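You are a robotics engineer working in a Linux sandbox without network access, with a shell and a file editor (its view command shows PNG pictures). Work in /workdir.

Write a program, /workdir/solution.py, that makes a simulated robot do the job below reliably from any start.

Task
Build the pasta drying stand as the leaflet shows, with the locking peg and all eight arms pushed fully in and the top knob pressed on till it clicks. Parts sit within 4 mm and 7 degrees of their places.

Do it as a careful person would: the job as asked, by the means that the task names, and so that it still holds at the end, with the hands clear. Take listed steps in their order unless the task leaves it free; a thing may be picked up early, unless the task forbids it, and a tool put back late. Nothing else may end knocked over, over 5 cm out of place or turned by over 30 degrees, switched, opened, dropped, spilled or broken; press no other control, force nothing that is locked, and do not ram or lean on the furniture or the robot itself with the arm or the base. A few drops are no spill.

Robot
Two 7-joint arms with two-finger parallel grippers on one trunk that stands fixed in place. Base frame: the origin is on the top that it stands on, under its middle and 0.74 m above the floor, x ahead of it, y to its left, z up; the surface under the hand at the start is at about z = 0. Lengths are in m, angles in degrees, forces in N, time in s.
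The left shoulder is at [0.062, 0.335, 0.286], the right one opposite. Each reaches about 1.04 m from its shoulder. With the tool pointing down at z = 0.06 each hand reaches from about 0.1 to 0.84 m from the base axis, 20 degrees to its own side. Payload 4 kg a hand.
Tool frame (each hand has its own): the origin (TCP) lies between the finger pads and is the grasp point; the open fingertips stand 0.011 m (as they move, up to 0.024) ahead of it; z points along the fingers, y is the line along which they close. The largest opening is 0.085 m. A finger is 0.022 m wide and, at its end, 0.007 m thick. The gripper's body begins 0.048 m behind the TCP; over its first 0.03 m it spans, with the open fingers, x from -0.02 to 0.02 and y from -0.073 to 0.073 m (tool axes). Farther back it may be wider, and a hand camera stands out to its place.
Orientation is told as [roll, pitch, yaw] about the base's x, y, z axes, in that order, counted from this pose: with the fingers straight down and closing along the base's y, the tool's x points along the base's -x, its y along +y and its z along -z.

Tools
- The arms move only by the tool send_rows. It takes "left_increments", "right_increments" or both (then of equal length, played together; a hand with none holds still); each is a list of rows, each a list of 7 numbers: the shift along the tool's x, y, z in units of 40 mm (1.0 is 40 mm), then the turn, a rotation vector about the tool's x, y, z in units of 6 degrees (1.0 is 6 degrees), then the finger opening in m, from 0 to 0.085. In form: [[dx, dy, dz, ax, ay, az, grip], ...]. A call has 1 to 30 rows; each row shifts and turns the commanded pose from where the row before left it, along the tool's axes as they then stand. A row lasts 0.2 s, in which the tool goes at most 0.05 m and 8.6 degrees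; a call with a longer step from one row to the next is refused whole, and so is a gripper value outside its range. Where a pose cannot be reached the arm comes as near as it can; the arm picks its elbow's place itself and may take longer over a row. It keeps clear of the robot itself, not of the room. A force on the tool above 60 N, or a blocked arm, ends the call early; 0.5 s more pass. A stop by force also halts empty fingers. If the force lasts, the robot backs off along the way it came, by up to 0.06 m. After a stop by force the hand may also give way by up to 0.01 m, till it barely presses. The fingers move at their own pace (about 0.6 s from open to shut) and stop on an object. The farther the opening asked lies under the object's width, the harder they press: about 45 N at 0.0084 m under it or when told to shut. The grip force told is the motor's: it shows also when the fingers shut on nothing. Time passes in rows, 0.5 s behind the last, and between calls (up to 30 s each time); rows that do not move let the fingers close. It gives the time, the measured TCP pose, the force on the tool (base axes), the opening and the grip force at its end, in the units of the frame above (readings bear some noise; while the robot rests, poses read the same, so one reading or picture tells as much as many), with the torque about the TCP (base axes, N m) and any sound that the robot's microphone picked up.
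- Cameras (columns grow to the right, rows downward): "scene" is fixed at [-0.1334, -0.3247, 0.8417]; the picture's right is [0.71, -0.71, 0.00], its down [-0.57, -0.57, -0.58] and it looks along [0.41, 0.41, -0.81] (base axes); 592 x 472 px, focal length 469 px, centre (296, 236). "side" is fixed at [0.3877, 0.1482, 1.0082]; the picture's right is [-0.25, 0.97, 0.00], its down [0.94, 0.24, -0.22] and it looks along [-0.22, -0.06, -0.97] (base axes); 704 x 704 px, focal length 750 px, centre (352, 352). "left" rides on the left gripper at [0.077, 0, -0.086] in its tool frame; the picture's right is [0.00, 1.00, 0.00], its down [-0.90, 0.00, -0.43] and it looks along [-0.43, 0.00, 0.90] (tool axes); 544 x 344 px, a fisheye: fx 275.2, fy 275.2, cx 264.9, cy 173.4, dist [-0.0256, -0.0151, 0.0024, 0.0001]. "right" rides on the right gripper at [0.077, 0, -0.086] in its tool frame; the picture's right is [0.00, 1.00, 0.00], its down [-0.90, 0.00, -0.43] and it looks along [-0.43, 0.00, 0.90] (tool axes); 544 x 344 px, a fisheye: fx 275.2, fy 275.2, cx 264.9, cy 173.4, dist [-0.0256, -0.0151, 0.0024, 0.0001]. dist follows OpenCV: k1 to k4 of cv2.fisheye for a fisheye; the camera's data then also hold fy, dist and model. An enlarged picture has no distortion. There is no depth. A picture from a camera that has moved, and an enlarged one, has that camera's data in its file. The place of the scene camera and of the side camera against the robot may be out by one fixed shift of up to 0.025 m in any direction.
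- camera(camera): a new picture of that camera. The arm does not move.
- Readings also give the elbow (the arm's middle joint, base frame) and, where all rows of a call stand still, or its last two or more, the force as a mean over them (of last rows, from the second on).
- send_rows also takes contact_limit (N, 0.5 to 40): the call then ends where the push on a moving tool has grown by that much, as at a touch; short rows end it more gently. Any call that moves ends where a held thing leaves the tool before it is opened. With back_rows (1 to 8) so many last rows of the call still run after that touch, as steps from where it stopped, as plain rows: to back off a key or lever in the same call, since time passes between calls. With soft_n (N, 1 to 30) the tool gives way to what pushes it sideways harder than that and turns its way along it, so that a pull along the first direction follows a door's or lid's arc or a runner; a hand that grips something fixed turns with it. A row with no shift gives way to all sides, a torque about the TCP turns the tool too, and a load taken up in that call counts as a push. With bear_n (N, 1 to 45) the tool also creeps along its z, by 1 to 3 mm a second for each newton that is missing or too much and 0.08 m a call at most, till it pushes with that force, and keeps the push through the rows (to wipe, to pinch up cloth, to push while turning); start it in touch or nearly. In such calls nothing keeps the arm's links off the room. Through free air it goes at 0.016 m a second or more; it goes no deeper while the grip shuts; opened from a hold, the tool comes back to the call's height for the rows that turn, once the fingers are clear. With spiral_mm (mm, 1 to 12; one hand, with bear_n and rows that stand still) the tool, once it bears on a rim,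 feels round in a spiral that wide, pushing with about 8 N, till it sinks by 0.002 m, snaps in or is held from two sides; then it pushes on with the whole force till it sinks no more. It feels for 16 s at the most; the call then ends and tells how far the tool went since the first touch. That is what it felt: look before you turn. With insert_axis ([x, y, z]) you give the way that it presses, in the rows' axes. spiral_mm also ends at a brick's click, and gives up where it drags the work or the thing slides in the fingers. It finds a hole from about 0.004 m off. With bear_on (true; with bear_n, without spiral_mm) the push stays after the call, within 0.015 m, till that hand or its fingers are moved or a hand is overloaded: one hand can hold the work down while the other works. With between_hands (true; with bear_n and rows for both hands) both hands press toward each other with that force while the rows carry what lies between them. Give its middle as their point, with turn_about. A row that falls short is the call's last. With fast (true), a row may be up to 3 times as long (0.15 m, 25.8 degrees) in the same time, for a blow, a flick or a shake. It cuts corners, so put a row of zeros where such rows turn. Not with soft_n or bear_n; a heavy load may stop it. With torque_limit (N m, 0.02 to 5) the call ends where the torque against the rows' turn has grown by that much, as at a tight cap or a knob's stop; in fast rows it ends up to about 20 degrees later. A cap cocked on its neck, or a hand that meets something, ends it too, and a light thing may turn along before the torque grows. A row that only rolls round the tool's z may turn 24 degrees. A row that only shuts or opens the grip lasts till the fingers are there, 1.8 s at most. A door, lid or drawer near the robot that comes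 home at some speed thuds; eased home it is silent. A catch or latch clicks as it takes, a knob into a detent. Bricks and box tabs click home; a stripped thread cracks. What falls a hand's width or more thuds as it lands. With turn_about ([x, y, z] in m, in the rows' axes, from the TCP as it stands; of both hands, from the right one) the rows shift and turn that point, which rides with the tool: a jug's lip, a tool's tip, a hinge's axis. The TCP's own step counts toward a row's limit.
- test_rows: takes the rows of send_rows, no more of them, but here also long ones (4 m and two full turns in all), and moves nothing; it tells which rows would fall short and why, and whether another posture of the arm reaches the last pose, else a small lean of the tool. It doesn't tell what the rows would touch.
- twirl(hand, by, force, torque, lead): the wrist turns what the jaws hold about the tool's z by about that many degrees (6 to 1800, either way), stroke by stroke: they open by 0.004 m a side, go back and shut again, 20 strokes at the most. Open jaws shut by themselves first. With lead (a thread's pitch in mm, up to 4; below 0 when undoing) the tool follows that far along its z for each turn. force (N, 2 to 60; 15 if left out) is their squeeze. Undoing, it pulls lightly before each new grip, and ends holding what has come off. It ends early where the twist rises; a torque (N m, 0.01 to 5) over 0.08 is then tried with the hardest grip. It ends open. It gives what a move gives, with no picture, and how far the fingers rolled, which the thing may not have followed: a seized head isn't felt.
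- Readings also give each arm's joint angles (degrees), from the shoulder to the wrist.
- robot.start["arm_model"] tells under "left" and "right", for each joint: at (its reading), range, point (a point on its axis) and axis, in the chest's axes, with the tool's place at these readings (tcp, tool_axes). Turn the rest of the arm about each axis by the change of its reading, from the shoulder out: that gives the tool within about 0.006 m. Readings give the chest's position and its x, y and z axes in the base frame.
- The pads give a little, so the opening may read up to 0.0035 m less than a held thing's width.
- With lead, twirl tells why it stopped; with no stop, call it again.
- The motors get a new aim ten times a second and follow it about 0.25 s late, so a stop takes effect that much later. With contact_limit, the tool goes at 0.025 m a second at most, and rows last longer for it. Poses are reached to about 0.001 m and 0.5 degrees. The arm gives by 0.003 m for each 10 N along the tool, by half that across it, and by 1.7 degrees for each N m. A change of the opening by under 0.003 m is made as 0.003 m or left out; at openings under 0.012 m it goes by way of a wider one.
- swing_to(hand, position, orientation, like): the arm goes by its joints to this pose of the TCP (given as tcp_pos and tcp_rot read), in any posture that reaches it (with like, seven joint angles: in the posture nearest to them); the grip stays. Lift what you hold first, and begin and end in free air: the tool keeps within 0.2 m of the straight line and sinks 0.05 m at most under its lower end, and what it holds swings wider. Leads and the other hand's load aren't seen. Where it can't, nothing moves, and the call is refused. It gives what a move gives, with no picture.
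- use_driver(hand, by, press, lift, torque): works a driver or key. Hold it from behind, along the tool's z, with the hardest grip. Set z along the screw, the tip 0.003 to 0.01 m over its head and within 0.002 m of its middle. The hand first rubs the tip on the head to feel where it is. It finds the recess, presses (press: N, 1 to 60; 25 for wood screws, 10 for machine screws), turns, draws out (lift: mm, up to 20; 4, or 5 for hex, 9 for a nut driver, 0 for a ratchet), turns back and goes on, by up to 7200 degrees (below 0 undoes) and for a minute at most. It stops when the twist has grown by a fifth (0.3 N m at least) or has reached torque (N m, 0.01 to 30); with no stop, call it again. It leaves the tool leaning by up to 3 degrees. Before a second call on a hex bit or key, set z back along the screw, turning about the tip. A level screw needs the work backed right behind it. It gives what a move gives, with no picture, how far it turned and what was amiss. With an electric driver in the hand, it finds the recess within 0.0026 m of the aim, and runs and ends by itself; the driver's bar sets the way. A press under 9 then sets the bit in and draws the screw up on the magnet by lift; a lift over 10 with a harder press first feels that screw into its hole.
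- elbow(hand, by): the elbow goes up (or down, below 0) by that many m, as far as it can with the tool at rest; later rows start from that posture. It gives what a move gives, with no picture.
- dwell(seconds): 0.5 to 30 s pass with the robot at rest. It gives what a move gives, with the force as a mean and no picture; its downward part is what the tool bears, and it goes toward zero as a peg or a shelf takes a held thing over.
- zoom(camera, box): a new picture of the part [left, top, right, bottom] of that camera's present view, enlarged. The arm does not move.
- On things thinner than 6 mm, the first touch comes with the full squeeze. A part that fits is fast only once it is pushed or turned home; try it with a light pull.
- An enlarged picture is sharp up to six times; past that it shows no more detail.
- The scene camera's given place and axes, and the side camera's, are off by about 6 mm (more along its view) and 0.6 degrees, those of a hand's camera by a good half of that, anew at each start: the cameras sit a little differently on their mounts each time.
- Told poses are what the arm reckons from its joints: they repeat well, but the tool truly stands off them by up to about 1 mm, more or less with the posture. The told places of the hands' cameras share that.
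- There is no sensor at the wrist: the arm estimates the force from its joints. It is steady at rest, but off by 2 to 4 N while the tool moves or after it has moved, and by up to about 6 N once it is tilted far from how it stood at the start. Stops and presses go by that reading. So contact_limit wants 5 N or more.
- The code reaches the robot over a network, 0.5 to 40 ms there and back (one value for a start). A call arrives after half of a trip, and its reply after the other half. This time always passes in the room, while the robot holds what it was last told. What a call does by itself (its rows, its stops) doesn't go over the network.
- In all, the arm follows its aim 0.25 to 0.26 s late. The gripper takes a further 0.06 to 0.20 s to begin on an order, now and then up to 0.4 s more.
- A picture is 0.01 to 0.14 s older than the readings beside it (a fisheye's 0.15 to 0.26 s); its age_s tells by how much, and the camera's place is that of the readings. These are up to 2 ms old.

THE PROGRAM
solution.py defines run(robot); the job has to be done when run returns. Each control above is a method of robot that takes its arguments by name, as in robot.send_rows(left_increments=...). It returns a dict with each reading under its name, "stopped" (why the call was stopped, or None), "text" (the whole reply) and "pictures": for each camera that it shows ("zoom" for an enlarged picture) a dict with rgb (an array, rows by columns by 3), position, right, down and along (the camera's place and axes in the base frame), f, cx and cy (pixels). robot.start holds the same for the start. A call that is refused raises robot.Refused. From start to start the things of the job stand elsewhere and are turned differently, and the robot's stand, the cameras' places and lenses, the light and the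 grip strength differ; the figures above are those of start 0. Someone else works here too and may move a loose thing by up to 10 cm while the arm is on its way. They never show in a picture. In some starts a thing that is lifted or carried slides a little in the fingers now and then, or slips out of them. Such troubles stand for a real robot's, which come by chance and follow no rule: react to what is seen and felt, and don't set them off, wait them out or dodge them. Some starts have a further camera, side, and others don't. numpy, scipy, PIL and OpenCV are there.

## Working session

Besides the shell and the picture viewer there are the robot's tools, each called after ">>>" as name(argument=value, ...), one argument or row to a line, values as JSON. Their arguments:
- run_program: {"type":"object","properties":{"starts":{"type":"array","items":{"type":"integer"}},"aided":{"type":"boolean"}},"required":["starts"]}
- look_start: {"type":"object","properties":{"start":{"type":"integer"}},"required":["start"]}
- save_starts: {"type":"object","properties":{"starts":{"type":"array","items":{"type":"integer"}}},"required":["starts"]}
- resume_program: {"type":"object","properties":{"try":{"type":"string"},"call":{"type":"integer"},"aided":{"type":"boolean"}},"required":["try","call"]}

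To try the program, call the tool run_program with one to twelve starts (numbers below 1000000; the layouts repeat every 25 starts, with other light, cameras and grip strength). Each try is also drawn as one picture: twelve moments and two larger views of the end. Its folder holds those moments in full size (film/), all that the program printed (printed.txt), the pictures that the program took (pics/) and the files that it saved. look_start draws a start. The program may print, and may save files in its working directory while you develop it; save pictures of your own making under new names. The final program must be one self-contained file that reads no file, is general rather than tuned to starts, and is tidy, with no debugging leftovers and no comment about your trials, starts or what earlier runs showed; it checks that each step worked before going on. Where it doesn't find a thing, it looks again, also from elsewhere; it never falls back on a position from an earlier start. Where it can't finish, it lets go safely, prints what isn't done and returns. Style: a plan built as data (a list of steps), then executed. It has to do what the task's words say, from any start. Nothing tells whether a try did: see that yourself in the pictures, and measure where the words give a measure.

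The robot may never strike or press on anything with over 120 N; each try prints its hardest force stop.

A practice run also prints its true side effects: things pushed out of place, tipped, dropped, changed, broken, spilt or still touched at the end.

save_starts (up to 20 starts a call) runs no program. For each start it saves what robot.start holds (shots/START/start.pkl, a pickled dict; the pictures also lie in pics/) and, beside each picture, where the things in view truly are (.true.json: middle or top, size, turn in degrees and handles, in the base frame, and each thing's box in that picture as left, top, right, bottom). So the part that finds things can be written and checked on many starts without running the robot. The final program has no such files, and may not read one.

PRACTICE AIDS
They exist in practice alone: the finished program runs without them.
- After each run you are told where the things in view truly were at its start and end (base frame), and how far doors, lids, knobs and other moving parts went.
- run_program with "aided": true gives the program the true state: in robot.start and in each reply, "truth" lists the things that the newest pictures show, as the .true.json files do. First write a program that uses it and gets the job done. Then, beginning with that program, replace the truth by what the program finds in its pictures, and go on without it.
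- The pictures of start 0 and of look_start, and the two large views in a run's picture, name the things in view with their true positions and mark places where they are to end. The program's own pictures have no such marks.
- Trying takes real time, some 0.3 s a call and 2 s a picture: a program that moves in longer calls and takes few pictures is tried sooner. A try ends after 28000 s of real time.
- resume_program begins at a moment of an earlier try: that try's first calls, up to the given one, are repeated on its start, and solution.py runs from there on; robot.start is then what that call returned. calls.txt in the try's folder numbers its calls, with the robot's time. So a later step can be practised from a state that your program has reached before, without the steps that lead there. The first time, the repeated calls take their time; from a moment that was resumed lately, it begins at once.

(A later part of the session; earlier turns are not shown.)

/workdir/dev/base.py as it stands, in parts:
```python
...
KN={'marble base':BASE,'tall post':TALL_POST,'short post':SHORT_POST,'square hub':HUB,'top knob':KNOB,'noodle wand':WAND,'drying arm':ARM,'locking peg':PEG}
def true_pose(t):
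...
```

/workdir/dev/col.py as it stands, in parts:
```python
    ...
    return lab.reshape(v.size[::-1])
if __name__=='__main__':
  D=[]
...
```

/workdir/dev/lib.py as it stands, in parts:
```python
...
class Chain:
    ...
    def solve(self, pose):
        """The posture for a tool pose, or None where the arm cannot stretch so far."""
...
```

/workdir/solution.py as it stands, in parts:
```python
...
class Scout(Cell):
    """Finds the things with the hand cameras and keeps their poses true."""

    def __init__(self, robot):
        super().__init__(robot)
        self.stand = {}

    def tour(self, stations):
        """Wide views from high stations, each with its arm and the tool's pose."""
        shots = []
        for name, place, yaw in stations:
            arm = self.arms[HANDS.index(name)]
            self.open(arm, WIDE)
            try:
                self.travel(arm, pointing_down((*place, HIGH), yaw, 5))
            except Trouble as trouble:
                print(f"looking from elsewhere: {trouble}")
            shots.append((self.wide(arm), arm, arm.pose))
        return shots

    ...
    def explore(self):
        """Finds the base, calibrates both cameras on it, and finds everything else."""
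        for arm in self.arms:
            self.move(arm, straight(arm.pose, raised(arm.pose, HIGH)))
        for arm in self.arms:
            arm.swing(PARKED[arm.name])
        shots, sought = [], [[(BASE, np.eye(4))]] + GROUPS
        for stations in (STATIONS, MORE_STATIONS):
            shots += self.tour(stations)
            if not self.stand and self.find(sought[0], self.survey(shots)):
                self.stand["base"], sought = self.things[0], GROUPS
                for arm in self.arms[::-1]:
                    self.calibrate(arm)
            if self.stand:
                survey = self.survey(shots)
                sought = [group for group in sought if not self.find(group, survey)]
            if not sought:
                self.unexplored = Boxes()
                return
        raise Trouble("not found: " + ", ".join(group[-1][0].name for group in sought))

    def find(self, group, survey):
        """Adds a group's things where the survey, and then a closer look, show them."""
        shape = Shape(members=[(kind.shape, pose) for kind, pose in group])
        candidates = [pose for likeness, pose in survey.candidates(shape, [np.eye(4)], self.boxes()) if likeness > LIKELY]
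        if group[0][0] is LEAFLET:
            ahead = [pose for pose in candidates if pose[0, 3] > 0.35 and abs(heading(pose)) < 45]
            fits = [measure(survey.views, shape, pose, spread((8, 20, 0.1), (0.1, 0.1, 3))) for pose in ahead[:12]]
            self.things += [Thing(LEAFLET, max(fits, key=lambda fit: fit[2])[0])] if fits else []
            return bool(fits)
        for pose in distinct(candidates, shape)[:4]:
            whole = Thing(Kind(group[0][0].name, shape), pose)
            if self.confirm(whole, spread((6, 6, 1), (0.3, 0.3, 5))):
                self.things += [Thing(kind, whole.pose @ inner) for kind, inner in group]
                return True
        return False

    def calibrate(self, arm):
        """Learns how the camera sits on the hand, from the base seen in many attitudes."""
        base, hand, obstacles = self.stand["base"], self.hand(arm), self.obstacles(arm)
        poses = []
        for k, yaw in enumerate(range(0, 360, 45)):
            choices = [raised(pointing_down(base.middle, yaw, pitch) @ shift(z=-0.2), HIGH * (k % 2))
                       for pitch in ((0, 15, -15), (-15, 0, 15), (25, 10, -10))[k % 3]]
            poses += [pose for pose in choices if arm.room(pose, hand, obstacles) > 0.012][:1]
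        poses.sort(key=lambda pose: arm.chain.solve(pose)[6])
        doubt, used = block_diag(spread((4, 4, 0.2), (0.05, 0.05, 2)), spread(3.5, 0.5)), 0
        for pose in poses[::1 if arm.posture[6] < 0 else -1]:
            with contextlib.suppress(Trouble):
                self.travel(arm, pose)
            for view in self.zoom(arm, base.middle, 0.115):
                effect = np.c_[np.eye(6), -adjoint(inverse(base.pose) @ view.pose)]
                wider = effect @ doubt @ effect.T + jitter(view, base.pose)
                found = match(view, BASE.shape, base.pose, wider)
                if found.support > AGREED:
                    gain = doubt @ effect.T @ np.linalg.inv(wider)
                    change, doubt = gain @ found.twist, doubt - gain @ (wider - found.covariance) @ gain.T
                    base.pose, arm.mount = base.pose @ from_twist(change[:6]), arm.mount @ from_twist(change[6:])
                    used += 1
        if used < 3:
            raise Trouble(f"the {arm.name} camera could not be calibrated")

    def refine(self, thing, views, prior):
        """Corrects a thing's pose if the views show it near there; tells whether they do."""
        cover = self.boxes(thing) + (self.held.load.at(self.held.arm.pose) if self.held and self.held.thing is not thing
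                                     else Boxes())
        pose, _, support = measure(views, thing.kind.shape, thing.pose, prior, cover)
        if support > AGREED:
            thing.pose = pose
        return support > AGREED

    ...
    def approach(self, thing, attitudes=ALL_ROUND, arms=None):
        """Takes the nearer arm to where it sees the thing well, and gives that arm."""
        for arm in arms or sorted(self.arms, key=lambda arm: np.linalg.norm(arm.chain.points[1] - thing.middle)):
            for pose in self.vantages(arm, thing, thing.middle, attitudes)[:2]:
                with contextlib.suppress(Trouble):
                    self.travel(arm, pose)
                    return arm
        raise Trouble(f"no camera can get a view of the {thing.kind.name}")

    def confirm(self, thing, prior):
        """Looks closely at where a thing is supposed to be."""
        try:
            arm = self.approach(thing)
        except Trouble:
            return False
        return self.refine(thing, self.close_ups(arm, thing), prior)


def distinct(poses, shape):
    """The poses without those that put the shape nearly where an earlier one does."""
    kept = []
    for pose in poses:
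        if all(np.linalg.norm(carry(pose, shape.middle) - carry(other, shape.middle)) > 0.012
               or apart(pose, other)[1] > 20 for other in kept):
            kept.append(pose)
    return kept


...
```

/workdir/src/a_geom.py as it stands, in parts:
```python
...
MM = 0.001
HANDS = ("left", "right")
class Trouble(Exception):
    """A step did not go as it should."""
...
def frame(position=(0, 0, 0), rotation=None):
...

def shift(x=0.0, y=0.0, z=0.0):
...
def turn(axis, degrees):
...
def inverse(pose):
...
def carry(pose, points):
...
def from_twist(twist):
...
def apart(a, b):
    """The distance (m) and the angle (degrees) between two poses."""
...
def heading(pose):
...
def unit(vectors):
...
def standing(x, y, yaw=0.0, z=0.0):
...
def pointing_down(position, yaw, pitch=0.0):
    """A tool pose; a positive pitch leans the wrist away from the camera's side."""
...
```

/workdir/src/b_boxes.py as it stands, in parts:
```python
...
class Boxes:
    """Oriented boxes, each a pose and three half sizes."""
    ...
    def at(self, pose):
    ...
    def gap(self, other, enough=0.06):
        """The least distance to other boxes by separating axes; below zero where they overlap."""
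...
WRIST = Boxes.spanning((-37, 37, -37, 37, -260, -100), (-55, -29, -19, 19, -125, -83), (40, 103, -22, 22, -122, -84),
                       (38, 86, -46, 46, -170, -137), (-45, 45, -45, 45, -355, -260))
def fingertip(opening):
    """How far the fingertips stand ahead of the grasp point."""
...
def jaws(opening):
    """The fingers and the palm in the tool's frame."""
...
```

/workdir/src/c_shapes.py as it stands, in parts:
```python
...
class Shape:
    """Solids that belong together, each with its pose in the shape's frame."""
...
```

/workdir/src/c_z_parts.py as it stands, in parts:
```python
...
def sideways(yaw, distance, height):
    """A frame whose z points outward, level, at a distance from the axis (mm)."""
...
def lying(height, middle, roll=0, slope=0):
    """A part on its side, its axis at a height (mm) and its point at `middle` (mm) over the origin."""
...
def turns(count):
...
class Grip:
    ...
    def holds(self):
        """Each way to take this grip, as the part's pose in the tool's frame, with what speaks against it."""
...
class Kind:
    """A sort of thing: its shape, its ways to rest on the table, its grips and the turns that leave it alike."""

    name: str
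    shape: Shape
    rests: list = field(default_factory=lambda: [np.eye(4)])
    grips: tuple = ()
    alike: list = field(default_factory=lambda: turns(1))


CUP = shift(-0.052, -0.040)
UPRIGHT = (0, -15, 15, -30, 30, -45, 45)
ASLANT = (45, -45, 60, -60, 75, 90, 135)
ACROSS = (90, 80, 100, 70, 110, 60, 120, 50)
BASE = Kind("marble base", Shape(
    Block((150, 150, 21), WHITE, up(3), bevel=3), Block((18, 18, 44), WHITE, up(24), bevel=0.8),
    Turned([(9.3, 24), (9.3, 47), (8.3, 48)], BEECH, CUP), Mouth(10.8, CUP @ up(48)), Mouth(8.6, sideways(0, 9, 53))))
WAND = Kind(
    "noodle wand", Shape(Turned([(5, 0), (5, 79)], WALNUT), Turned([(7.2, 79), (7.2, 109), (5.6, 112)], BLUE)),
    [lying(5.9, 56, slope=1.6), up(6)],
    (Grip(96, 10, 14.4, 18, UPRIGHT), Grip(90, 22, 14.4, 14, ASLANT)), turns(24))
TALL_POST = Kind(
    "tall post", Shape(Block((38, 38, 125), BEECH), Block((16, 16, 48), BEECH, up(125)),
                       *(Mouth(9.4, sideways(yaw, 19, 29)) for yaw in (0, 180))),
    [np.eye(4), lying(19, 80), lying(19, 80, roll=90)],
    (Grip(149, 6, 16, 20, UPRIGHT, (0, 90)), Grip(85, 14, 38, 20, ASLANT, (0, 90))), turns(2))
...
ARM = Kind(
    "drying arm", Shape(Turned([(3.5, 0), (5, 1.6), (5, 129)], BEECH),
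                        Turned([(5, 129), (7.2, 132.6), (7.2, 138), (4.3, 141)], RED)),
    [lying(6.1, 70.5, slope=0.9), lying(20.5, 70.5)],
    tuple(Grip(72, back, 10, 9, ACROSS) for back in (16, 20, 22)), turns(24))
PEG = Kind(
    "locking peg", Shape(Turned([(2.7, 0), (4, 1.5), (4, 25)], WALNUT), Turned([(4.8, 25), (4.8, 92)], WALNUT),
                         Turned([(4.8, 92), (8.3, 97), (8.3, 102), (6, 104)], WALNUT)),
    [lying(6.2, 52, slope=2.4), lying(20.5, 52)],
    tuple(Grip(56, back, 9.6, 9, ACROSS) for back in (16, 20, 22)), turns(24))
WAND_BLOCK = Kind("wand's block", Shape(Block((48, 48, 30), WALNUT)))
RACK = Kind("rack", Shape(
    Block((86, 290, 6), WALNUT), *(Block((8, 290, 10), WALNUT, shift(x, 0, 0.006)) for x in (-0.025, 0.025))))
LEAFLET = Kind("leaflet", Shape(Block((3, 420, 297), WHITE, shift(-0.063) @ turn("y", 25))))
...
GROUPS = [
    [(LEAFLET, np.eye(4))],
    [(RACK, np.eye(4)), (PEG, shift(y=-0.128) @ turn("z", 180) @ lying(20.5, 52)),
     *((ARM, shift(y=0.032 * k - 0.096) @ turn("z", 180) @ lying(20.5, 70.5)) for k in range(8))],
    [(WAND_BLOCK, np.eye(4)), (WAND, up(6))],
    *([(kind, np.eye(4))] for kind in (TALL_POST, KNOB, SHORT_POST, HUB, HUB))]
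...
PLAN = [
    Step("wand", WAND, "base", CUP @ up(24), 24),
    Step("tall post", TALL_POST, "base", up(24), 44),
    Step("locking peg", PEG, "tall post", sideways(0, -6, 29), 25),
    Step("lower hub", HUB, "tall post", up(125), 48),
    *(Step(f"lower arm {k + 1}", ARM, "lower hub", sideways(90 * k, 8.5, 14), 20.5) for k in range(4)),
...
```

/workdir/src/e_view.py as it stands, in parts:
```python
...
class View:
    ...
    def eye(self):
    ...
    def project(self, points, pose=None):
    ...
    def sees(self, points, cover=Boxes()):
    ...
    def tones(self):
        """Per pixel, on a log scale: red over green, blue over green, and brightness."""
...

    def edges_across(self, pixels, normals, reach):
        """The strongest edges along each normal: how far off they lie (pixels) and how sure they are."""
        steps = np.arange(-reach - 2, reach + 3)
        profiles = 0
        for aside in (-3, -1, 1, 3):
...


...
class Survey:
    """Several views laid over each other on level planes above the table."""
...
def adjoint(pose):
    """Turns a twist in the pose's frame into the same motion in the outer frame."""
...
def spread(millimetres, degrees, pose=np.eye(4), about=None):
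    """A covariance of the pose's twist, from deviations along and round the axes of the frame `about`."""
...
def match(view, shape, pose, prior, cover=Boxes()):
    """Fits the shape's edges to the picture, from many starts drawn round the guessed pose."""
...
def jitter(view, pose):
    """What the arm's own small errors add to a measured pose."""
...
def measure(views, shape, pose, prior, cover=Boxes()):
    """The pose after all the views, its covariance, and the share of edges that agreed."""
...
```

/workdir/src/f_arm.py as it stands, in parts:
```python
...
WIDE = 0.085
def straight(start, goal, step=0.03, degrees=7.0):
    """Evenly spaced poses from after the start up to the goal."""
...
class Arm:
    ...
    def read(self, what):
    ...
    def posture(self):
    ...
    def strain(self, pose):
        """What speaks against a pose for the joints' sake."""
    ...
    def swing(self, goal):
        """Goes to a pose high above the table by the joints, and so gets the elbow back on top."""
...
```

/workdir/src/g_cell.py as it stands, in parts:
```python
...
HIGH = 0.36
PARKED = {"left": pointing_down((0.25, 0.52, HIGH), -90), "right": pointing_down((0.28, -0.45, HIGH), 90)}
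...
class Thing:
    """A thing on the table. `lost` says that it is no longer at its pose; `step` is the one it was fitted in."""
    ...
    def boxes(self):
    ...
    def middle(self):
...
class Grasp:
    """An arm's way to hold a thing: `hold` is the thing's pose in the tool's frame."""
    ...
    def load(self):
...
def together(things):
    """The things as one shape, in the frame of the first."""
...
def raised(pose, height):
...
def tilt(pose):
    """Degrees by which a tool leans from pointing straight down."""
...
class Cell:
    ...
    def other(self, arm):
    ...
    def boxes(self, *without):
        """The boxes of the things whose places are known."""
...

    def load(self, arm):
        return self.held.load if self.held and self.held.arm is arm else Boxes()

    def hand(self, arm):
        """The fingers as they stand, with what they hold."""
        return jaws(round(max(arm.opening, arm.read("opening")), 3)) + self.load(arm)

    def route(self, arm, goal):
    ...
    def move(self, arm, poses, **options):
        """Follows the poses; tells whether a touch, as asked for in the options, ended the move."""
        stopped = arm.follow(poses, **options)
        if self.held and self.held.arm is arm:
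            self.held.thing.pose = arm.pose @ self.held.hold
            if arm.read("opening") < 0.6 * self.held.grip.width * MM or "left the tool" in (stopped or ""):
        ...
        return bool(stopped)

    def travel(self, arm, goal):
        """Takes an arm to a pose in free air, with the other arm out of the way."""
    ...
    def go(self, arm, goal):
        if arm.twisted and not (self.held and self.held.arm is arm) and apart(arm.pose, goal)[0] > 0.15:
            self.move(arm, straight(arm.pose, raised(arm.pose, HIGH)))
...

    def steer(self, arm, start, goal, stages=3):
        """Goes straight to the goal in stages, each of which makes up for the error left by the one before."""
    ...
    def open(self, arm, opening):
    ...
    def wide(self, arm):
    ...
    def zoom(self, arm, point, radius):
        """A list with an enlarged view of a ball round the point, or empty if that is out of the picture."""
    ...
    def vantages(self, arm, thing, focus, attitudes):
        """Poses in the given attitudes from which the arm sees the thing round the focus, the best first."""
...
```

View /tmp/a.png

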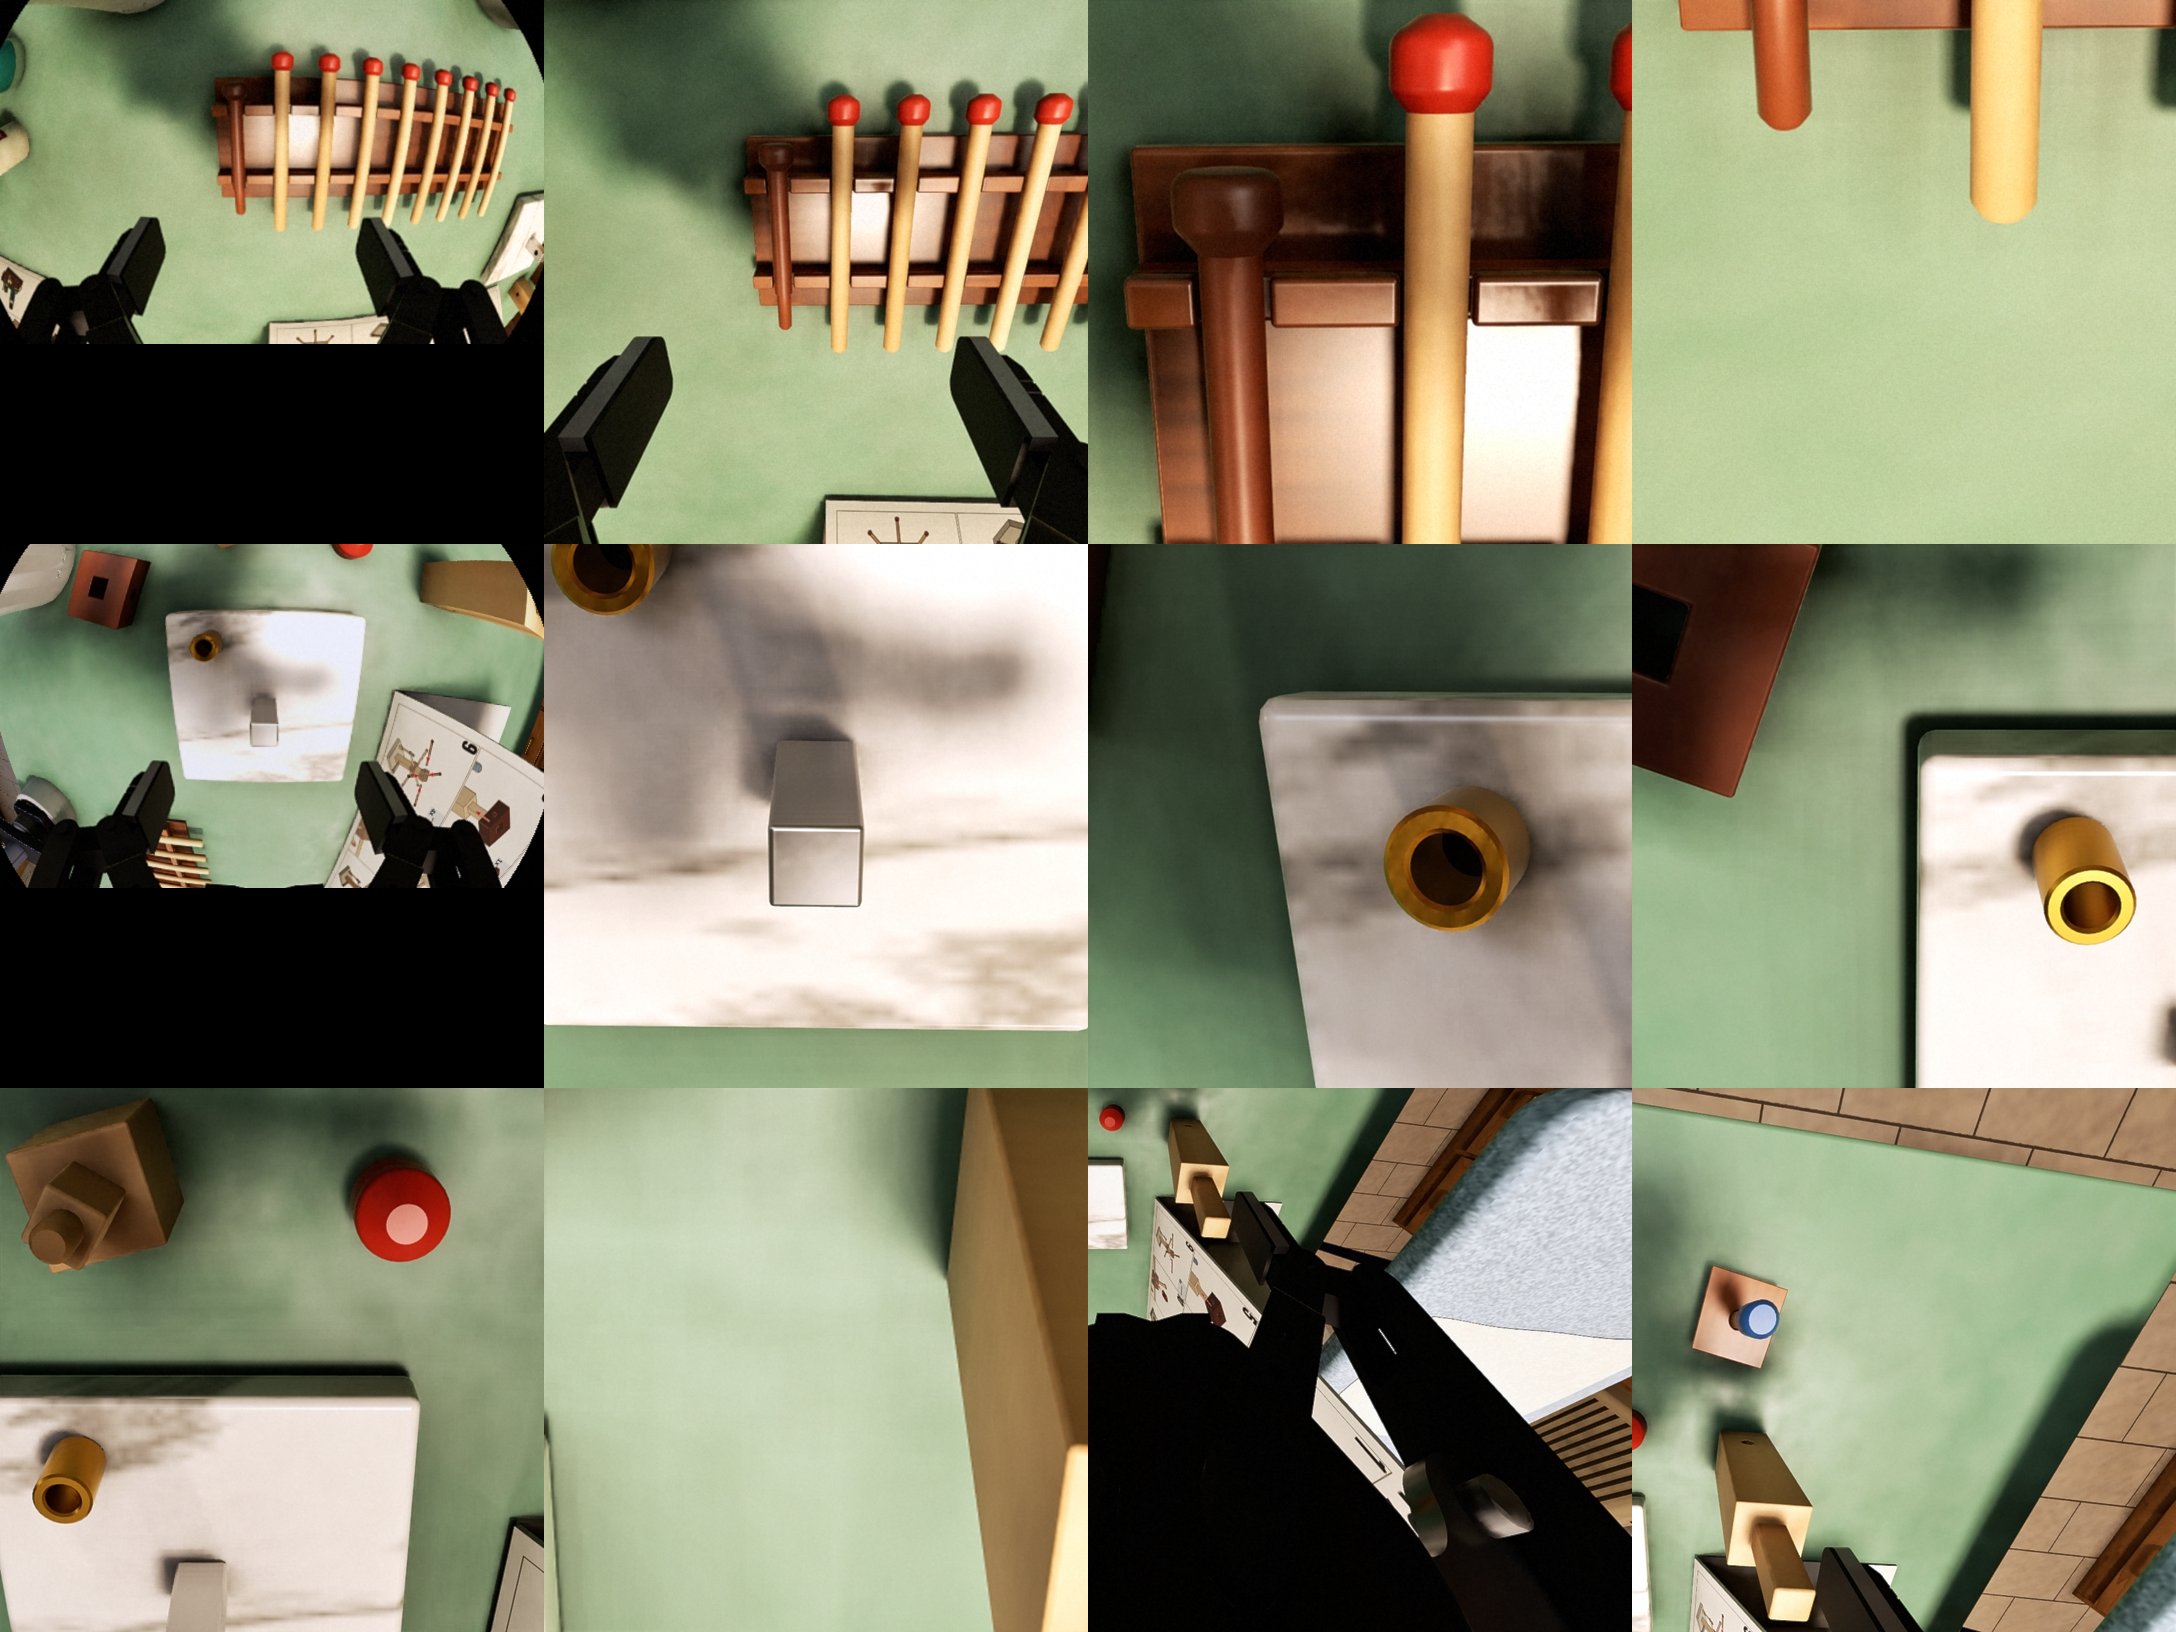

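```bash
cd /workdir && cat > src/h_scout.py <<'EOF'


# ---------------------------------------------------------------- finding and measuring the things

STATIONS = [
    ("right", (0.30, -0.36), 90), ("right", (0.44, -0.20), 180), ("right", (0.32, -0.06), -90),
    ("left", (0.28, 0.40), -90), ("left", (0.44, 0.30), 180), ("left", (0.30, 0.16), 90)]
MORE_STATIONS = [
    ("left", (0.24, 0.10), 30), ("left", (0.50, 0.20), 120), ("left", (0.42, 0.46), -45),
    ("right", (0.50, -0.30), -60), ("right", (0.22, -0.10), 0), ("right", (0.30, 0.10), -120)]
SEARCHED = (-0.04, -0.58), (0.68, 0.56)
LIKELY, AGREED = 0.15, 0.4


def all_round(*pitches):
    return [pointing_down((0, 0, 0), yaw, pitch) for yaw in range(0, 360, 60) for pitch in pitches]


def distinct(poses, shape):
    """The poses without those that put the shape nearly where an earlier one does."""
    kept = []
    for pose in poses:
        if all(np.linalg.norm(carry(pose, shape.middle) - carry(other, shape.middle)) > 0.012
               or apart(pose, other)[1] > 20 for other in kept):
            kept.append(pose)
    return kept


def levelled(pose):
    return standing(*pose[:2, 3], heading(pose))


def loosely(thing, millimetres, degrees):
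    """A covariance for a thing that may have shifted and turned on the level that it rests on."""
    return spread((millimetres, millimetres, 0.8), (0.4, 0.4, degrees), thing.pose, frame(thing.middle))


class Scout(Cell):
    """Finds the things with the hand cameras and keeps their poses true."""

    def __init__(self, robot):
        super().__init__(robot)
        self.stand = {}

    def tour(self, stations):
        """Wide views from high stations, each with its arm and the tool's pose."""
        shots = []
        for name, place, yaw in stations:
            arm = self.arms[HANDS.index(name)]
            if not self.holds(arm):
                self.open(arm, WIDE)
            try:
                self.travel(arm, pointing_down((*place, HIGH), yaw, 5))
            except Trouble as trouble:
                print(f"looking from elsewhere: {trouble}")
            shots.append((self.wide(arm), arm, arm.pose))
        return shots

    @staticmethod
    def survey(shots):
        for view, arm, tool in shots:
            view.pose = tool @ arm.mount
        return Survey([view for view, _, _ in shots], *SEARCHED)

    def explore(self):
        """Finds the base, calibrates both cameras on it, and finds everything else."""
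        for arm in self.arms:
            self.move(arm, straight(arm.pose, raised(arm.pose, HIGH)))
        for arm in self.arms:
            arm.swing(PARKED[arm.name])
        shots, sought = [], [[(BASE, np.eye(4))]] + GROUPS
        for stations in (STATIONS, MORE_STATIONS):
            shots += self.tour(stations)
            if not self.stand and self.find(sought[0], self.survey(shots)):
                self.stand["base"], sought = self.things[0], GROUPS
                for arm, doubt in zip(self.arms[::-1], (8, 1)):
                    self.calibrate(arm, doubt)
            if self.stand:
                survey = self.survey(shots)
                sought = [group for group in sought if not self.find(group, survey)]
            if not sought:
                self.unexplored = Boxes()
                return
        raise Trouble("not found: " + ", ".join(group[-1][0].name for group in sought))

    def find(self, group, survey):
        """Adds a group's things where the survey, and then a closer look, show them."""
        shape = Shape(members=[(kind.shape, pose) for kind, pose in group])
        candidates = [pose for likeness, pose in survey.candidates(shape, [np.eye(4)], self.boxes()) if likeness > LIKELY]
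        if group[0][0] is LEAFLET:
            ahead = [pose for pose in candidates if pose[0, 3] > 0.35 and abs(heading(pose)) < 45]
            fits = [measure(survey.views, shape, pose, spread((8, 20, 0.1), (0.1, 0.1, 3))) for pose in ahead[:12]]
            self.things += [Thing(LEAFLET, max(fits, key=lambda fit: fit[2])[0])] if fits else []
            return bool(fits)
        for pose in distinct(candidates, shape)[:4]:
            whole = Thing(group[0][0] if len(group) == 1 else Kind(group[0][0].name, shape), pose)
            if self.confirm(whole, loosely(whole, 6, 6)):
                self.things += [Thing(kind, levelled(whole.pose) @ inner) for kind, inner in group]
                return True
        return False

    def calibrate(self, arm, millimetres):
        """Learns how the camera sits on the hand, from the base seen in many attitudes."""
        base, hand, obstacles = self.stand["base"], self.hand(arm), self.obstacles(arm)
        poses = []
        for k, yaw in enumerate(range(0, 360, 45)):
            choices = [raised(pointing_down(base.middle, yaw, pitch) @ shift(z=-0.2), HIGH * (k % 2))
                       for pitch in ((0, 15, -15), (-15, 0, 15), (25, 10, -10))[k % 3]]
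            poses += [pose for pose in choices if arm.room(pose, hand, obstacles) > 0.012][:1]
        poses.sort(key=lambda pose: arm.chain.solve(pose)[6])
        doubt, used = block_diag(spread((millimetres, millimetres, 0.2), (0.05, 0.05, 2)), spread(3.5, 0.5)), 0
        for pose in poses[::1 if arm.posture[6] < 0 else -1]:
            with contextlib.suppress(Trouble):
                self.travel(arm, pose)
            for view in self.zoom(arm, base.middle, 0.115):
                effect = np.c_[np.eye(6), -adjoint(inverse(base.pose) @ view.pose)]
                wider = effect @ doubt @ effect.T + jitter(view, base.pose)
                found = match(view, BASE.shape, base.pose, wider)
                if found.support > AGREED:
                    gain = doubt @ effect.T @ np.linalg.inv(wider)
                    change, doubt = gain @ found.twist, doubt - gain @ (wider - found.covariance) @ gain.T
                    base.pose, arm.mount = base.pose @ from_twist(change[:6]), arm.mount @ from_twist(change[6:])
                    used += 1
        if used < 3:
            raise Trouble(f"the {arm.name} camera could not be calibrated")

    def cover(self, *things):
        """All that may hide the things, the hand's load included."""
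        carried = self.held.thing.boxes if self.held and self.held.thing not in things else Boxes()
        return self.boxes(*things) + carried

    def refine(self, thing, views, prior):
        """Corrects a thing's pose if the views show it near there; tells whether they do."""
        pose, _, support = measure(views, thing.kind.shape, thing.pose, prior, self.cover(thing))
        if support > AGREED:
            thing.pose = pose
        return support > AGREED

    def close_up(self, arm, thing):
        return self.zoom(arm, thing.middle, thing.kind.shape.radius + 0.012)

    def approach(self, thing, focus, attitudes, arms=None):
        """Takes the nearer arm to where it sees the thing well, and gives that arm."""
        for arm in arms or sorted(self.arms, key=lambda arm: np.linalg.norm(arm.chain.points[1] - focus)):
            for pose in self.vantages(arm, thing, focus, attitudes)[:2]:
                with contextlib.suppress(Trouble):
                    self.travel(arm, pose)
                    return arm
        raise Trouble(f"no camera can get a view of the {thing.kind.name}")

    def confirm(self, thing, prior):
        """Looks closely at where a thing is supposed to be."""
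        try:
            if thing.kind is TALL_POST:
                arm = self.approach(thing, carry(thing.pose, (0, 0, 0.06)), all_round(-20))
                return self.refine(thing, self.close_up(arm, thing), prior) and self.find_cross_hole(arm, thing)
            arm = self.approach(thing, thing.middle, all_round(0, 25))
            return self.refine(thing, self.close_up(arm, thing), prior)
        except Trouble:
            return False

    def find_cross_hole(self, arm, post):
        """Tells the post's drilled faces from its plain ones, which look alike from afar."""
        angles = np.arange(12) * np.pi / 6
        circle, votes = np.c_[np.cos(angles), np.sin(angles), 0 * angles], []
        for view in self.zoom(arm, carry(post.pose, (0, 0, 0.029)), 0.04):
            for quarter in range(4):
                face = post.pose @ sideways(90 * quarter, 19, 29)
                inside, outside = carry(face, 0.0025 * circle), carry(face, 0.009 * circle)
                if unit(view.eye - face[:3, 3]) @ face[:3, 2] > 0.3 and view.sees(outside, self.cover(post)).all():
                    drilled = view.brightness(outside) - view.brightness(inside) > 0.12
                    votes.append(drilled == (quarter % 2 == 0))
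        if votes and not any(votes):
            post.pose = post.pose @ turn("z", 90)
        return len(set(votes)) == 1

    def relocate(self, thing):
        """Searches for a thing that is not where it was, first near there and then all over the table."""
        arm = min(self.arms, key=lambda arm: np.linalg.norm(arm.chain.points[1] - thing.middle))
        place, shape, shots = np.clip(thing.middle[:2], (0.24, -0.4), (0.5, 0.45)), thing.kind.shape, []
        for stations in ([(arm.name, place, yaw) for yaw in (-120, 0, 120)], STATIONS, MORE_STATIONS):
            shots += self.tour(stations)
            found = self.survey(shots).candidates(shape, thing.kind.rests, self.boxes(thing))
            for pose in distinct([pose for likeness, pose in found if likeness > LIKELY], shape)[:4]:
                thing.pose = pose
                if self.confirm(thing, loosely(thing, 6, 8)):
                    thing.lost = False
                    return
        raise Trouble(f"the {thing.kind.name} cannot be found")
EOF
python3 - <<'EOF'
import re
p='/workdir/src/e_view.py'; s=open(p).read()
s=s.replace('''    def edges_across(self''','''    def brightness(self, points):
        columns, rows = self.project(points).astype(int).T
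        return np.median(self.tones[rows, columns, 2])

    def edges_across(self''')
open(p,'w').write(s)
p='/workdir/src/g_cell.py'; s=open(p).read()
s=s.replace('''    def load(self, arm):
        return self.held.load if self.held and self.held.arm is arm else Boxes()

    def hand(self, arm):
        """The fingers as they stand, with what they hold."""
        return jaws(round(max(arm.opening, arm.read("opening")), 3)) + self.load(arm)
''','''    def holds(self, arm):
        return self.held is not None and self.held.arm is arm

    def hand(self, arm):
        """The fingers as they stand, with what they hold."""
        return jaws(round(max(arm.opening, arm.read("opening")), 3)) + (self.held.load if self.holds(arm) else Boxes())
''')
s=s.replace('''        if self.held and self.held.arm is arm:
            self.held.thing.pose''','''        if self.holds(arm):
            self.held.thing.pose''')
s=s.replace("not (self.held and self.held.arm is arm) and","not self.holds(arm) and")
open(p,'w').write(s)
EOF
cat > src/i_plan.py <<'EOF'


# ---------------------------------------------------------------- choosing how to take a part

BEFORE, LIFT, HOVER = 0.06, 0.035, 0.012
BLOCKED = 100.0


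def backed(pose, distance=BEFORE):
    return pose @ shift(z=-distance)


def withdrawn(tool, seat, distance):
    """The tool's pose moved outward along the seat's axis."""
    return frame(seat[:3, 2] * distance) @ tool


def nearest_alike(kind, pose, like):
    """Of the poses in which a part looks the same as at `pose`, the one turned most nearly as `like` is."""
    pose = max((pose @ turned for turned in kind.alike), key=lambda pose: np.sum(pose[:3, :3] * like[:3, :3]))
    return pose @ turn("z", heading(inverse(pose) @ like)) if kind.round else pose


@functools.lru_cache(maxsize=None)
def ways_to_hold(kind):
    """Each grip and hold in which the part is clear of the open hand, with what speaks against it."""
    return sorted(((cost + 0.2 * rank, grip, hold) for rank, grip in enumerate(kind.grips) for hold, cost in grip.holds()
                   if kind.shape.boxes.at(hold).gap(jaws(grip.opening) + WRIST) > 0.002), key=lambda way: way[0])


class Planner(Scout):
    """Weighs the arms, parts and grips against each other."""

    def seat(self, step):
        return self.stand[step.host].pose @ step.seat

    @staticmethod
    def cost(arm, grip, obstacles, tool, aside):
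        """What speaks against working at a tool pose, which is also left backward and to the pose `aside`."""
        room = 0.01
        for pose, opening in ((tool, grip.opening), (tool, grip.width * MM), (aside, grip.width * MM),
                              (backed(tool), grip.opening), (backed(tool, BEFORE / 2), grip.opening)):
            room = min(room, arm.room(pose, jaws(opening), obstacles))
            if room < 0.0015:
                return BLOCKED
        return (tilt(tool) / 40) ** 2 + arm.strain(tool) + arm.strain(aside) + (1 - room / 0.01) ** 2

    def cheapest(self, arm, grip, obstacles, tools, aside, bound):
        """The best of the tool poses with its cost, if that lies under the bound."""
        best = BLOCKED, None
        for tool in sorted(tools, key=tilt):
            if (tilt(tool) / 40) ** 2 >= min(bound, best[0]) or tilt(tool) > 100:
                break
            best = min(best, (self.cost(arm, grip, obstacles, tool, aside(tool)), tool), key=lambda entry: entry[0])
        return best

    def picking(self, arm, thing, grip, hold, obstacles, bound=BLOCKED):
        tools = [thing.pose @ turned @ inverse(hold) for turned in thing.kind.alike]
        return self.cheapest(arm, grip, obstacles, tools, lambda tool: shift(z=LIFT) @ tool, bound)

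    def placing(self, arm, step, grip, hold, obstacles, bound=BLOCKED):
        seat = self.seat(step)
        tools = [seat @ turned @ inverse(hold) for turned in step.kind.alike]
        return self.cheapest(arm, grip, obstacles, tools, lambda tool: withdrawn(tool, seat, step.depth * MM + HOVER), bound)

    def choose(self, step, things):
        """The best grasp on one of the things for the step, and the tool's pose for it; None if there is none."""
        best, least = None, BLOCKED / 2
        for arm in self.arms:
            around = {thing: self.obstacles(arm, thing) for thing in things}
            rested = 0.15 * (apart(arm.pose, PARKED[arm.name])[0] < 0.02)
            for against, grip, hold in ways_to_hold(step.kind):
                against += rested
                against += self.placing(arm, step, grip, hold, around[things[0]], least - against)[0]
                for thing in things:
                    way = against + np.linalg.norm(thing.middle - self.seat(step)[:3, 3])
                    cost, tool = self.picking(arm, thing, grip, hold, around[thing], least - way)
                    if way + cost < least:
                        best, least = (Grasp(arm, thing, grip, hold), tool), way + cost
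        return best
EOF
cat > src/j_build.py <<'EOF'


# ---------------------------------------------------------------- building

TOUCH, OVERSHOOT, HOME, ATTEMPTS = 8.0, 0.0015, 0.0015, 6
NUDGES = [(0, 0), (0, 0), (1.2, 0), (-1.2, 0), (0, 1.2), (0, -1.2)]


class Builder(Planner):
    """Takes the parts and fits them."""

    # ------------------------------------------------------------ taking

    def fetch(self, step):
        """Takes up a part for the step."""
        things = [thing for thing in self.things if thing.kind is step.kind and not thing.step]
        choice = self.choose(step, things)
        if choice is None:
            raise Trouble(f"there is no way to take the {step.kind.name}")
        self.take(*choice)
        arm = self.held.arm
        self.move(arm, straight(arm.pose, shift(z=LIFT) @ arm.pose, 0.005))

    def take(self, grasp, tool):
        """Closes the fingers on a thing, after a last look from just before it."""
        arm, thing, grip = grasp.arm, grasp.thing, grasp.grip
        thing.pose = tool @ grasp.hold
        self.open(arm, grip.opening)
        self.travel(arm, backed(tool))
        if not self.refine(thing, self.close_up(arm, thing), loosely(thing, 3, 4)):
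            thing.lost = True
            raise Trouble(f"the {thing.kind.name} is not where it was")
        thing.pose = nearest_alike(thing.kind, thing.pose, tool @ grasp.hold)
        tool = thing.pose @ inverse(grasp.hold)
        self.steer(arm, backed(tool), backed(tool, 0.035), stages=1)
        if self.move(arm, straight(arm.pose, tool, 0.005) + [tool], contact_limit=TOUCH + 4):
            thing.lost = True
            raise Trouble(f"the fingers met something on their way to the {thing.kind.name}")
        self.open(arm, 0.0)
        if abs(arm.read("opening") / MM - grip.width + 0.5) > 3.5:
            thing.lost = True
            raise Trouble(f"the fingers missed the {thing.kind.name}")
        hold = inverse(arm.pose) @ thing.pose
        self.held = Grasp(arm, thing, grip, frame(hold[:3, 3] * (1, 0, 1), grasp.hold[:3, :3]))

    def inspect_hold(self):
        """Measures how the part now lies in the fingers."""
        arm, thing = self.held.arm, self.held.thing
        views = self.close_up(arm, thing) + self.zoom(arm, thing.pose[:3, 3], 0.03)
        pads = arm.pose @ shift(z=self.held.grip.back * MM)
        if not self.refine(thing, views, spread((3, 0.6, 3), (0.5, 4, 0.7), thing.pose, pads)):
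            raise Trouble(f"the {thing.kind.name} is not seen in the fingers")
        self.held.hold = inverse(arm.pose) @ thing.pose

    # ------------------------------------------------------------ the stand

    def settle(self):
        """Puts the stand's parts back on the heights that their fits give them."""
        base = self.stand["base"]
        self.shift_stand(levelled(base.pose) @ inverse(base.pose))
        for thing in self.stand.values():
            if thing.step and not thing.kind.round:
                seat = self.seat(thing.step)
                thing.pose = seat @ levelled(inverse(seat) @ thing.pose)

    def shift_stand(self, motion):
        for thing in self.stand.values():
            thing.pose = motion @ thing.pose

    def measure_stand(self, arm, millimetres, degrees):
        """Corrects the pose of the stand as a whole; tells whether it is near where it was."""
        parts = [thing for thing in self.stand.values() if not thing.kind.round]
        whole = Thing(Kind("stand", together(parts)), parts[0].pose)
        pose, _, support = measure(self.close_up(arm, whole), whole.kind.shape, whole.pose,
                                   loosely(whole, millimetres, degrees), self.cover(*parts))
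        if support > AGREED:
            self.shift_stand(pose @ inverse(whole.pose))
        return support > AGREED

    def sight(self, arm, step):
        """Measures the step's host from where the arm stands."""
        host, mouth = self.stand[step.host], carry(self.seat(step), (0, 0, step.depth * MM))
        self.settle()
        if not self.measure_stand(arm, 3, 2):
            raise Trouble("the stand is not where it was")
        if not self.refine(host, self.zoom(arm, mouth, 0.06 if step.level else 0.04), loosely(host, 1, 1)):
            raise Trouble(f"the {step.host} is not seen clearly")

    # ------------------------------------------------------------ fitting

    def aim(self, step, out, nudge=(0, 0)):
        """The tool's pose with the held part a distance out of its seat."""
        seat = self.seat(step) @ shift(nudge[0] * MM, nudge[1] * MM, out)
        return nearest_alike(step.kind, seat, self.held.thing.pose) @ inverse(self.held.hold)

    def remaining(self, step, thing):
        """How far a part stands out of its seat."""
        return carry(inverse(self.seat(step)), nearest_alike(step.kind, thing.pose, self.seat(step))[:3, 3])[2]

    def bring(self, step):
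        """Carries the held part to just before its place, and measures that place on the way."""
        arm, grip, depth = self.held.arm, self.held.grip, step.depth * MM
        _, tool = self.placing(arm, step, grip, self.held.hold, self.obstacles(arm))
        if tool is None:
            raise Trouble(f"the {step.kind.name} cannot be fitted as it is held")
        self.approach(self.stand[step.host], carry(self.seat(step), (0, 0, depth)), [tool], [arm])
        self.sight(arm, step)
        self.travel(arm, self.aim(step, depth + HOVER))

    def insert(self, step):
        """Pushes the held part home, and tries again after a new look where it does not go in."""
        arm, depth = self.held.arm, step.depth * MM
        for nudge in NUDGES:
            self.bring(step)
            self.inspect_hold()
            self.steer(arm, self.aim(step, depth + HOVER + 0.004, nudge), self.aim(step, depth + 0.002, nudge))
            if self.push(step, depth - 0.007, nudge) and self.push(step, -OVERSHOOT, nudge):
                return
            self.move(arm, straight(arm.pose, self.aim(step, depth + HOVER, nudge), 0.004))
        raise Trouble(f"the {step.kind.name} does not go in")

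    def push(self, step, out, nudge=(0, 0)):
        """Pushes gently till the held part stands a distance out of its seat; tells whether it got there."""
        arm, goal = self.held.arm, self.aim(step, out, nudge)
        self.move(arm, straight(arm.pose, goal, 0.002) + [goal], contact_limit=TOUCH)
        return self.remaining(step, self.held.thing) < max(out, 0) + (0.009 if step.clicks else 0.003)

    def release(self):
        """Opens the fingers and draws them back."""
        arm, grip, self.held = self.held.arm, self.held.grip, None
        self.open(arm, grip.opening)
        self.move(arm, straight(arm.pose, backed(arm.pose), 0.01))
        return arm

    def offset(self, step, arm):
        """The fitted part's pose in its seat's frame, as seen from where the arm stands."""
        thing = self.stand[step.name]
        self.sight(arm, step)
        if not self.refine(thing, self.close_up(arm, thing), spread((1, 1, 3), 2, thing.pose, self.seat(step))):
            raise Trouble(f"the {step.name} is not seen in its place")
        return inverse(self.seat(step)) @ thing.pose

    def press(self, step, arm):
        """Presses a part down with the shut fingertips till it clicks."""
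        thing = self.stand[step.name]
        top = carry(thing.pose, (0, 0, 2 * thing.kind.shape.middle[2]))
        touch = frame(top, arm.pose[:3, :3]) @ shift(z=-fingertip(0))
        self.open(arm, 0.0)
        self.steer(arm, backed(touch, 0.02), backed(touch, 0.004), stages=2)
        for force in (15, 30, 45):
            self.move(arm, [arm.pose] * 10, bear_n=force)
            if "click" in self.readings["text"]:
                break
        self.move(arm, straight(arm.pose, backed(arm.pose), 0.01))

    def carry_out(self, step):
        for _ in range(ATTEMPTS):
            try:
                for thing in self.things:
                    if thing.lost:
                        self.relocate(thing)
                if not self.held:
                    self.fetch(step)
                self.insert(step)
                thing = self.stand[step.name] = self.held.thing
                thing.step, thing.pose = step, nearest_alike(step.kind, thing.pose, self.seat(step))
                arm = self.release()
                if step.clicks:
                    self.press(step, arm)
                with contextlib.suppress(Trouble):
                    self.offset(step, arm)
                return
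            except Trouble as trouble:
                print(f"{step.name}: {trouble}")
                raise
        raise Trouble(f"the {step.name} could not be fitted")


def run(robot):
    builder = Builder(robot)
    builder.explore()
    for step in PLAN:
        builder.carry_out(step)
EOF
python3 - <<'EOF'
p='/workdir/src/c_z_parts.py'; s=open(p).read()
s=s.replace('''    alike: list = field(default_factory=lambda: turns(1))
''','''    alike: list = field(default_factory=lambda: turns(1))

    @property
    def round(self):
        return len(self.alike) > 8
''')
open(p,'w').write(s)
EOF
cat > dev/t_plan.py <<'EOF'
from base import *
import json
class Fake:
    Refused=Exception
    def __init__(s,start): s.start=start
def cell(s):
    d=pickle.load(open(f'/workdir/shots/{s}/start.pkl','rb')); th={}
    for f in glob.glob(f'/workdir/shots/{s}/pics/*.true.json'):
        for t in json.load(open(f))['things']: th[(t['name'],tuple(t['centre']))]=t
    b=Builder(Fake(d)); b.unexplored=Boxes()
    for t in th.values():
        k=KN.get(t['name'])
        if k is None: continue
        p=true_pose(t)
        if k in(ARM,PEG): p=standing(*t['centre'][:2],t['yaw'])@lying(20.5,70.5 if k is ARM else 52)
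        b.things.append(Thing(k,p))
        if k is BASE: b.stand['base']=b.things[-1]
        if k is WAND: b.things.append(Thing(WAND_BLOCK,standing(*t['centre'][:2],t['yaw'])))
        if k is PEG: b.things.append(Thing(RACK,p@inverse(GROUPS[1][1][1])))
    return b
if __name__=='__main__':
  for s in map(int,sys.argv[1:]):
    b=cell(s); out=[]; t0=time.time()
    if 'base' not in b.stand: print(s,'no base'); continue
    for st in PLAN:
        things=[t for t in b.things if t.kind is st.kind and not t.step]
        if not things:
            things=[Thing(st.kind,standing(.3,-.1,180)@st.kind.rests[0])]; b.things+=things
        c=b.choose(st,things)
        if c is None: out.append(st.name+':NONE'); th=things[0]
        else:
            g,tool=c; th=g.thing; cost,pl=b.placing(g.arm,st,g.grip,g.hold,b.obstacles(g.arm,th))
            out.append('%s%d:%.0f/%.0f'%(g.arm.name[0],st.kind.grips.index(g.grip),tilt(tool),tilt(pl)))
        th.step=st; th.pose=b.seat(st); b.stand[st.name]=th
    print(s,' '.join(out),'%.1fs'%(time.time()-t0))
EOF
cd dev && python3 t_plan.py 0 1 2 3 4 5 6 7 8 9 10 11 12
```

```text
0 l0:30/30 l0:15/15 l0:0/30 l0:45/45 l0:0/0 l0:0/0 r0:10/10 r1:15/0 l1:60/60 upper hub:NONE l0:0/0 l0:0/0 l0:10/18 l0:0/0 l1:15/15 15.6s
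1 l0:15/15 l0:0/0 r2:30/30 r0:0/0 l0:0/0 l0:0/0 l0:0/0 l0:0/0 l0:15/15 r0:0/0 l0:0/0 l0:0/0 l0:0/15 l0:0/0 l1:30/30 13.9s
2 r0:15/15 r0:0/0 locking peg:NONE r0:15/15 l0:0/0 l0:0/0 l0:10/18 l0:10/10 r0:15/15 r0:15/15 l0:10/10 l0:10/10 l1:18/10 l1:18/10 r1:0/0 14.7s
3 r0:15/15 l0:0/0 locking peg:NONE r0:0/0 l0:0/0 l0:0/0 l0:0/15 l0:0/15 r0:15/15 r0:0/0 l0:10/10 l0:10/10 l0:10/18 l1:18/10 l1:30/30 14.1s
4 l0:15/15 r0:0/0 locking peg:NONE r0:0/0 l0:0/0 l0:0/0 l0:10/18 l0:0/0 r0:15/15 r0:15/15 l0:0/0 l1:15/0 l1:15/0 l0:15/0 r1:15/15 13.5s
5 l0:0/0 l0:0/0 r1:15/30 r0:0/0 l0:0/0 l0:0/0 l0:0/0 l0:0/0 r0:0/0 r1:45/45 l0:0/0 l0:0/0 l1:15/15 l1:15/0 l1:30/30 13.3s
6 r0:15/15 r0:0/0 l0:0/30 l0:30/30 l0:0/0 l0:0/0 r0:10/10 r1:18/10 r0:0/0 upper hub:NONE l0:0/0 l1:15/0 l0:20/25 l0:0/0 l1:30/30 15.0s
7 l0:15/15 l0:0/0 l0:15/30 r0:0/0 l0:0/0 l0:0/0 l0:0/0 l0:10/18 l0:15/15 r0:0/0 l0:0/0 l0:0/0 l1:15/0 l1:15/0 r1:15/15 12.0s
8 l0:15/15 l0:0/0 l0:15/30 r0:0/0 l0:0/0 l0:0/0 l0:0/15 l0:0/0 l0:15/15 r0:15/15 l0:0/0 l1:15/0 l0:10/10 l0:10/10 l1:30/30 12.1s
9 l0:15/15 l0:0/0 r1:15/30 r0:0/0 l0:0/0 l0:0/0 l0:0/15 l0:0/15 l0:15/15 r0:15/15 l0:0/0 l1:15/0 l1:15/15 l1:15/0 l1:15/15 12.6s
10 l0:15/15 l0:0/0 locking peg:NONE r0:0/0 l0:0/0 l0:0/0 l0:0/15 l0:0/15 l0:15/15 r0:15/15 l0:0/0 l0:10/10 l0:10/18 l1:18/10 l1:30/30 13.1s
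11 l0:15/15 l0:0/0 r1:0/30 r0:0/0 l0:0/0 l0:0/0 l0:0/15 l1:15/15 r0:0/0 r1:15/15 l1:15/0 l1:15/0 r1:15/0 r1:15/0 r1:15/15 15.9s
12 l0:15/15 l0:0/0 r1:30/30 r0:0/0 l0:0/0 l0:0/0 l0:0/15 l0:0/15 r0:15/15 r0:0/0 l0:0/0 l0:0/0 l0:0/15 l0:0/0 l1:30/30 13.0s
```

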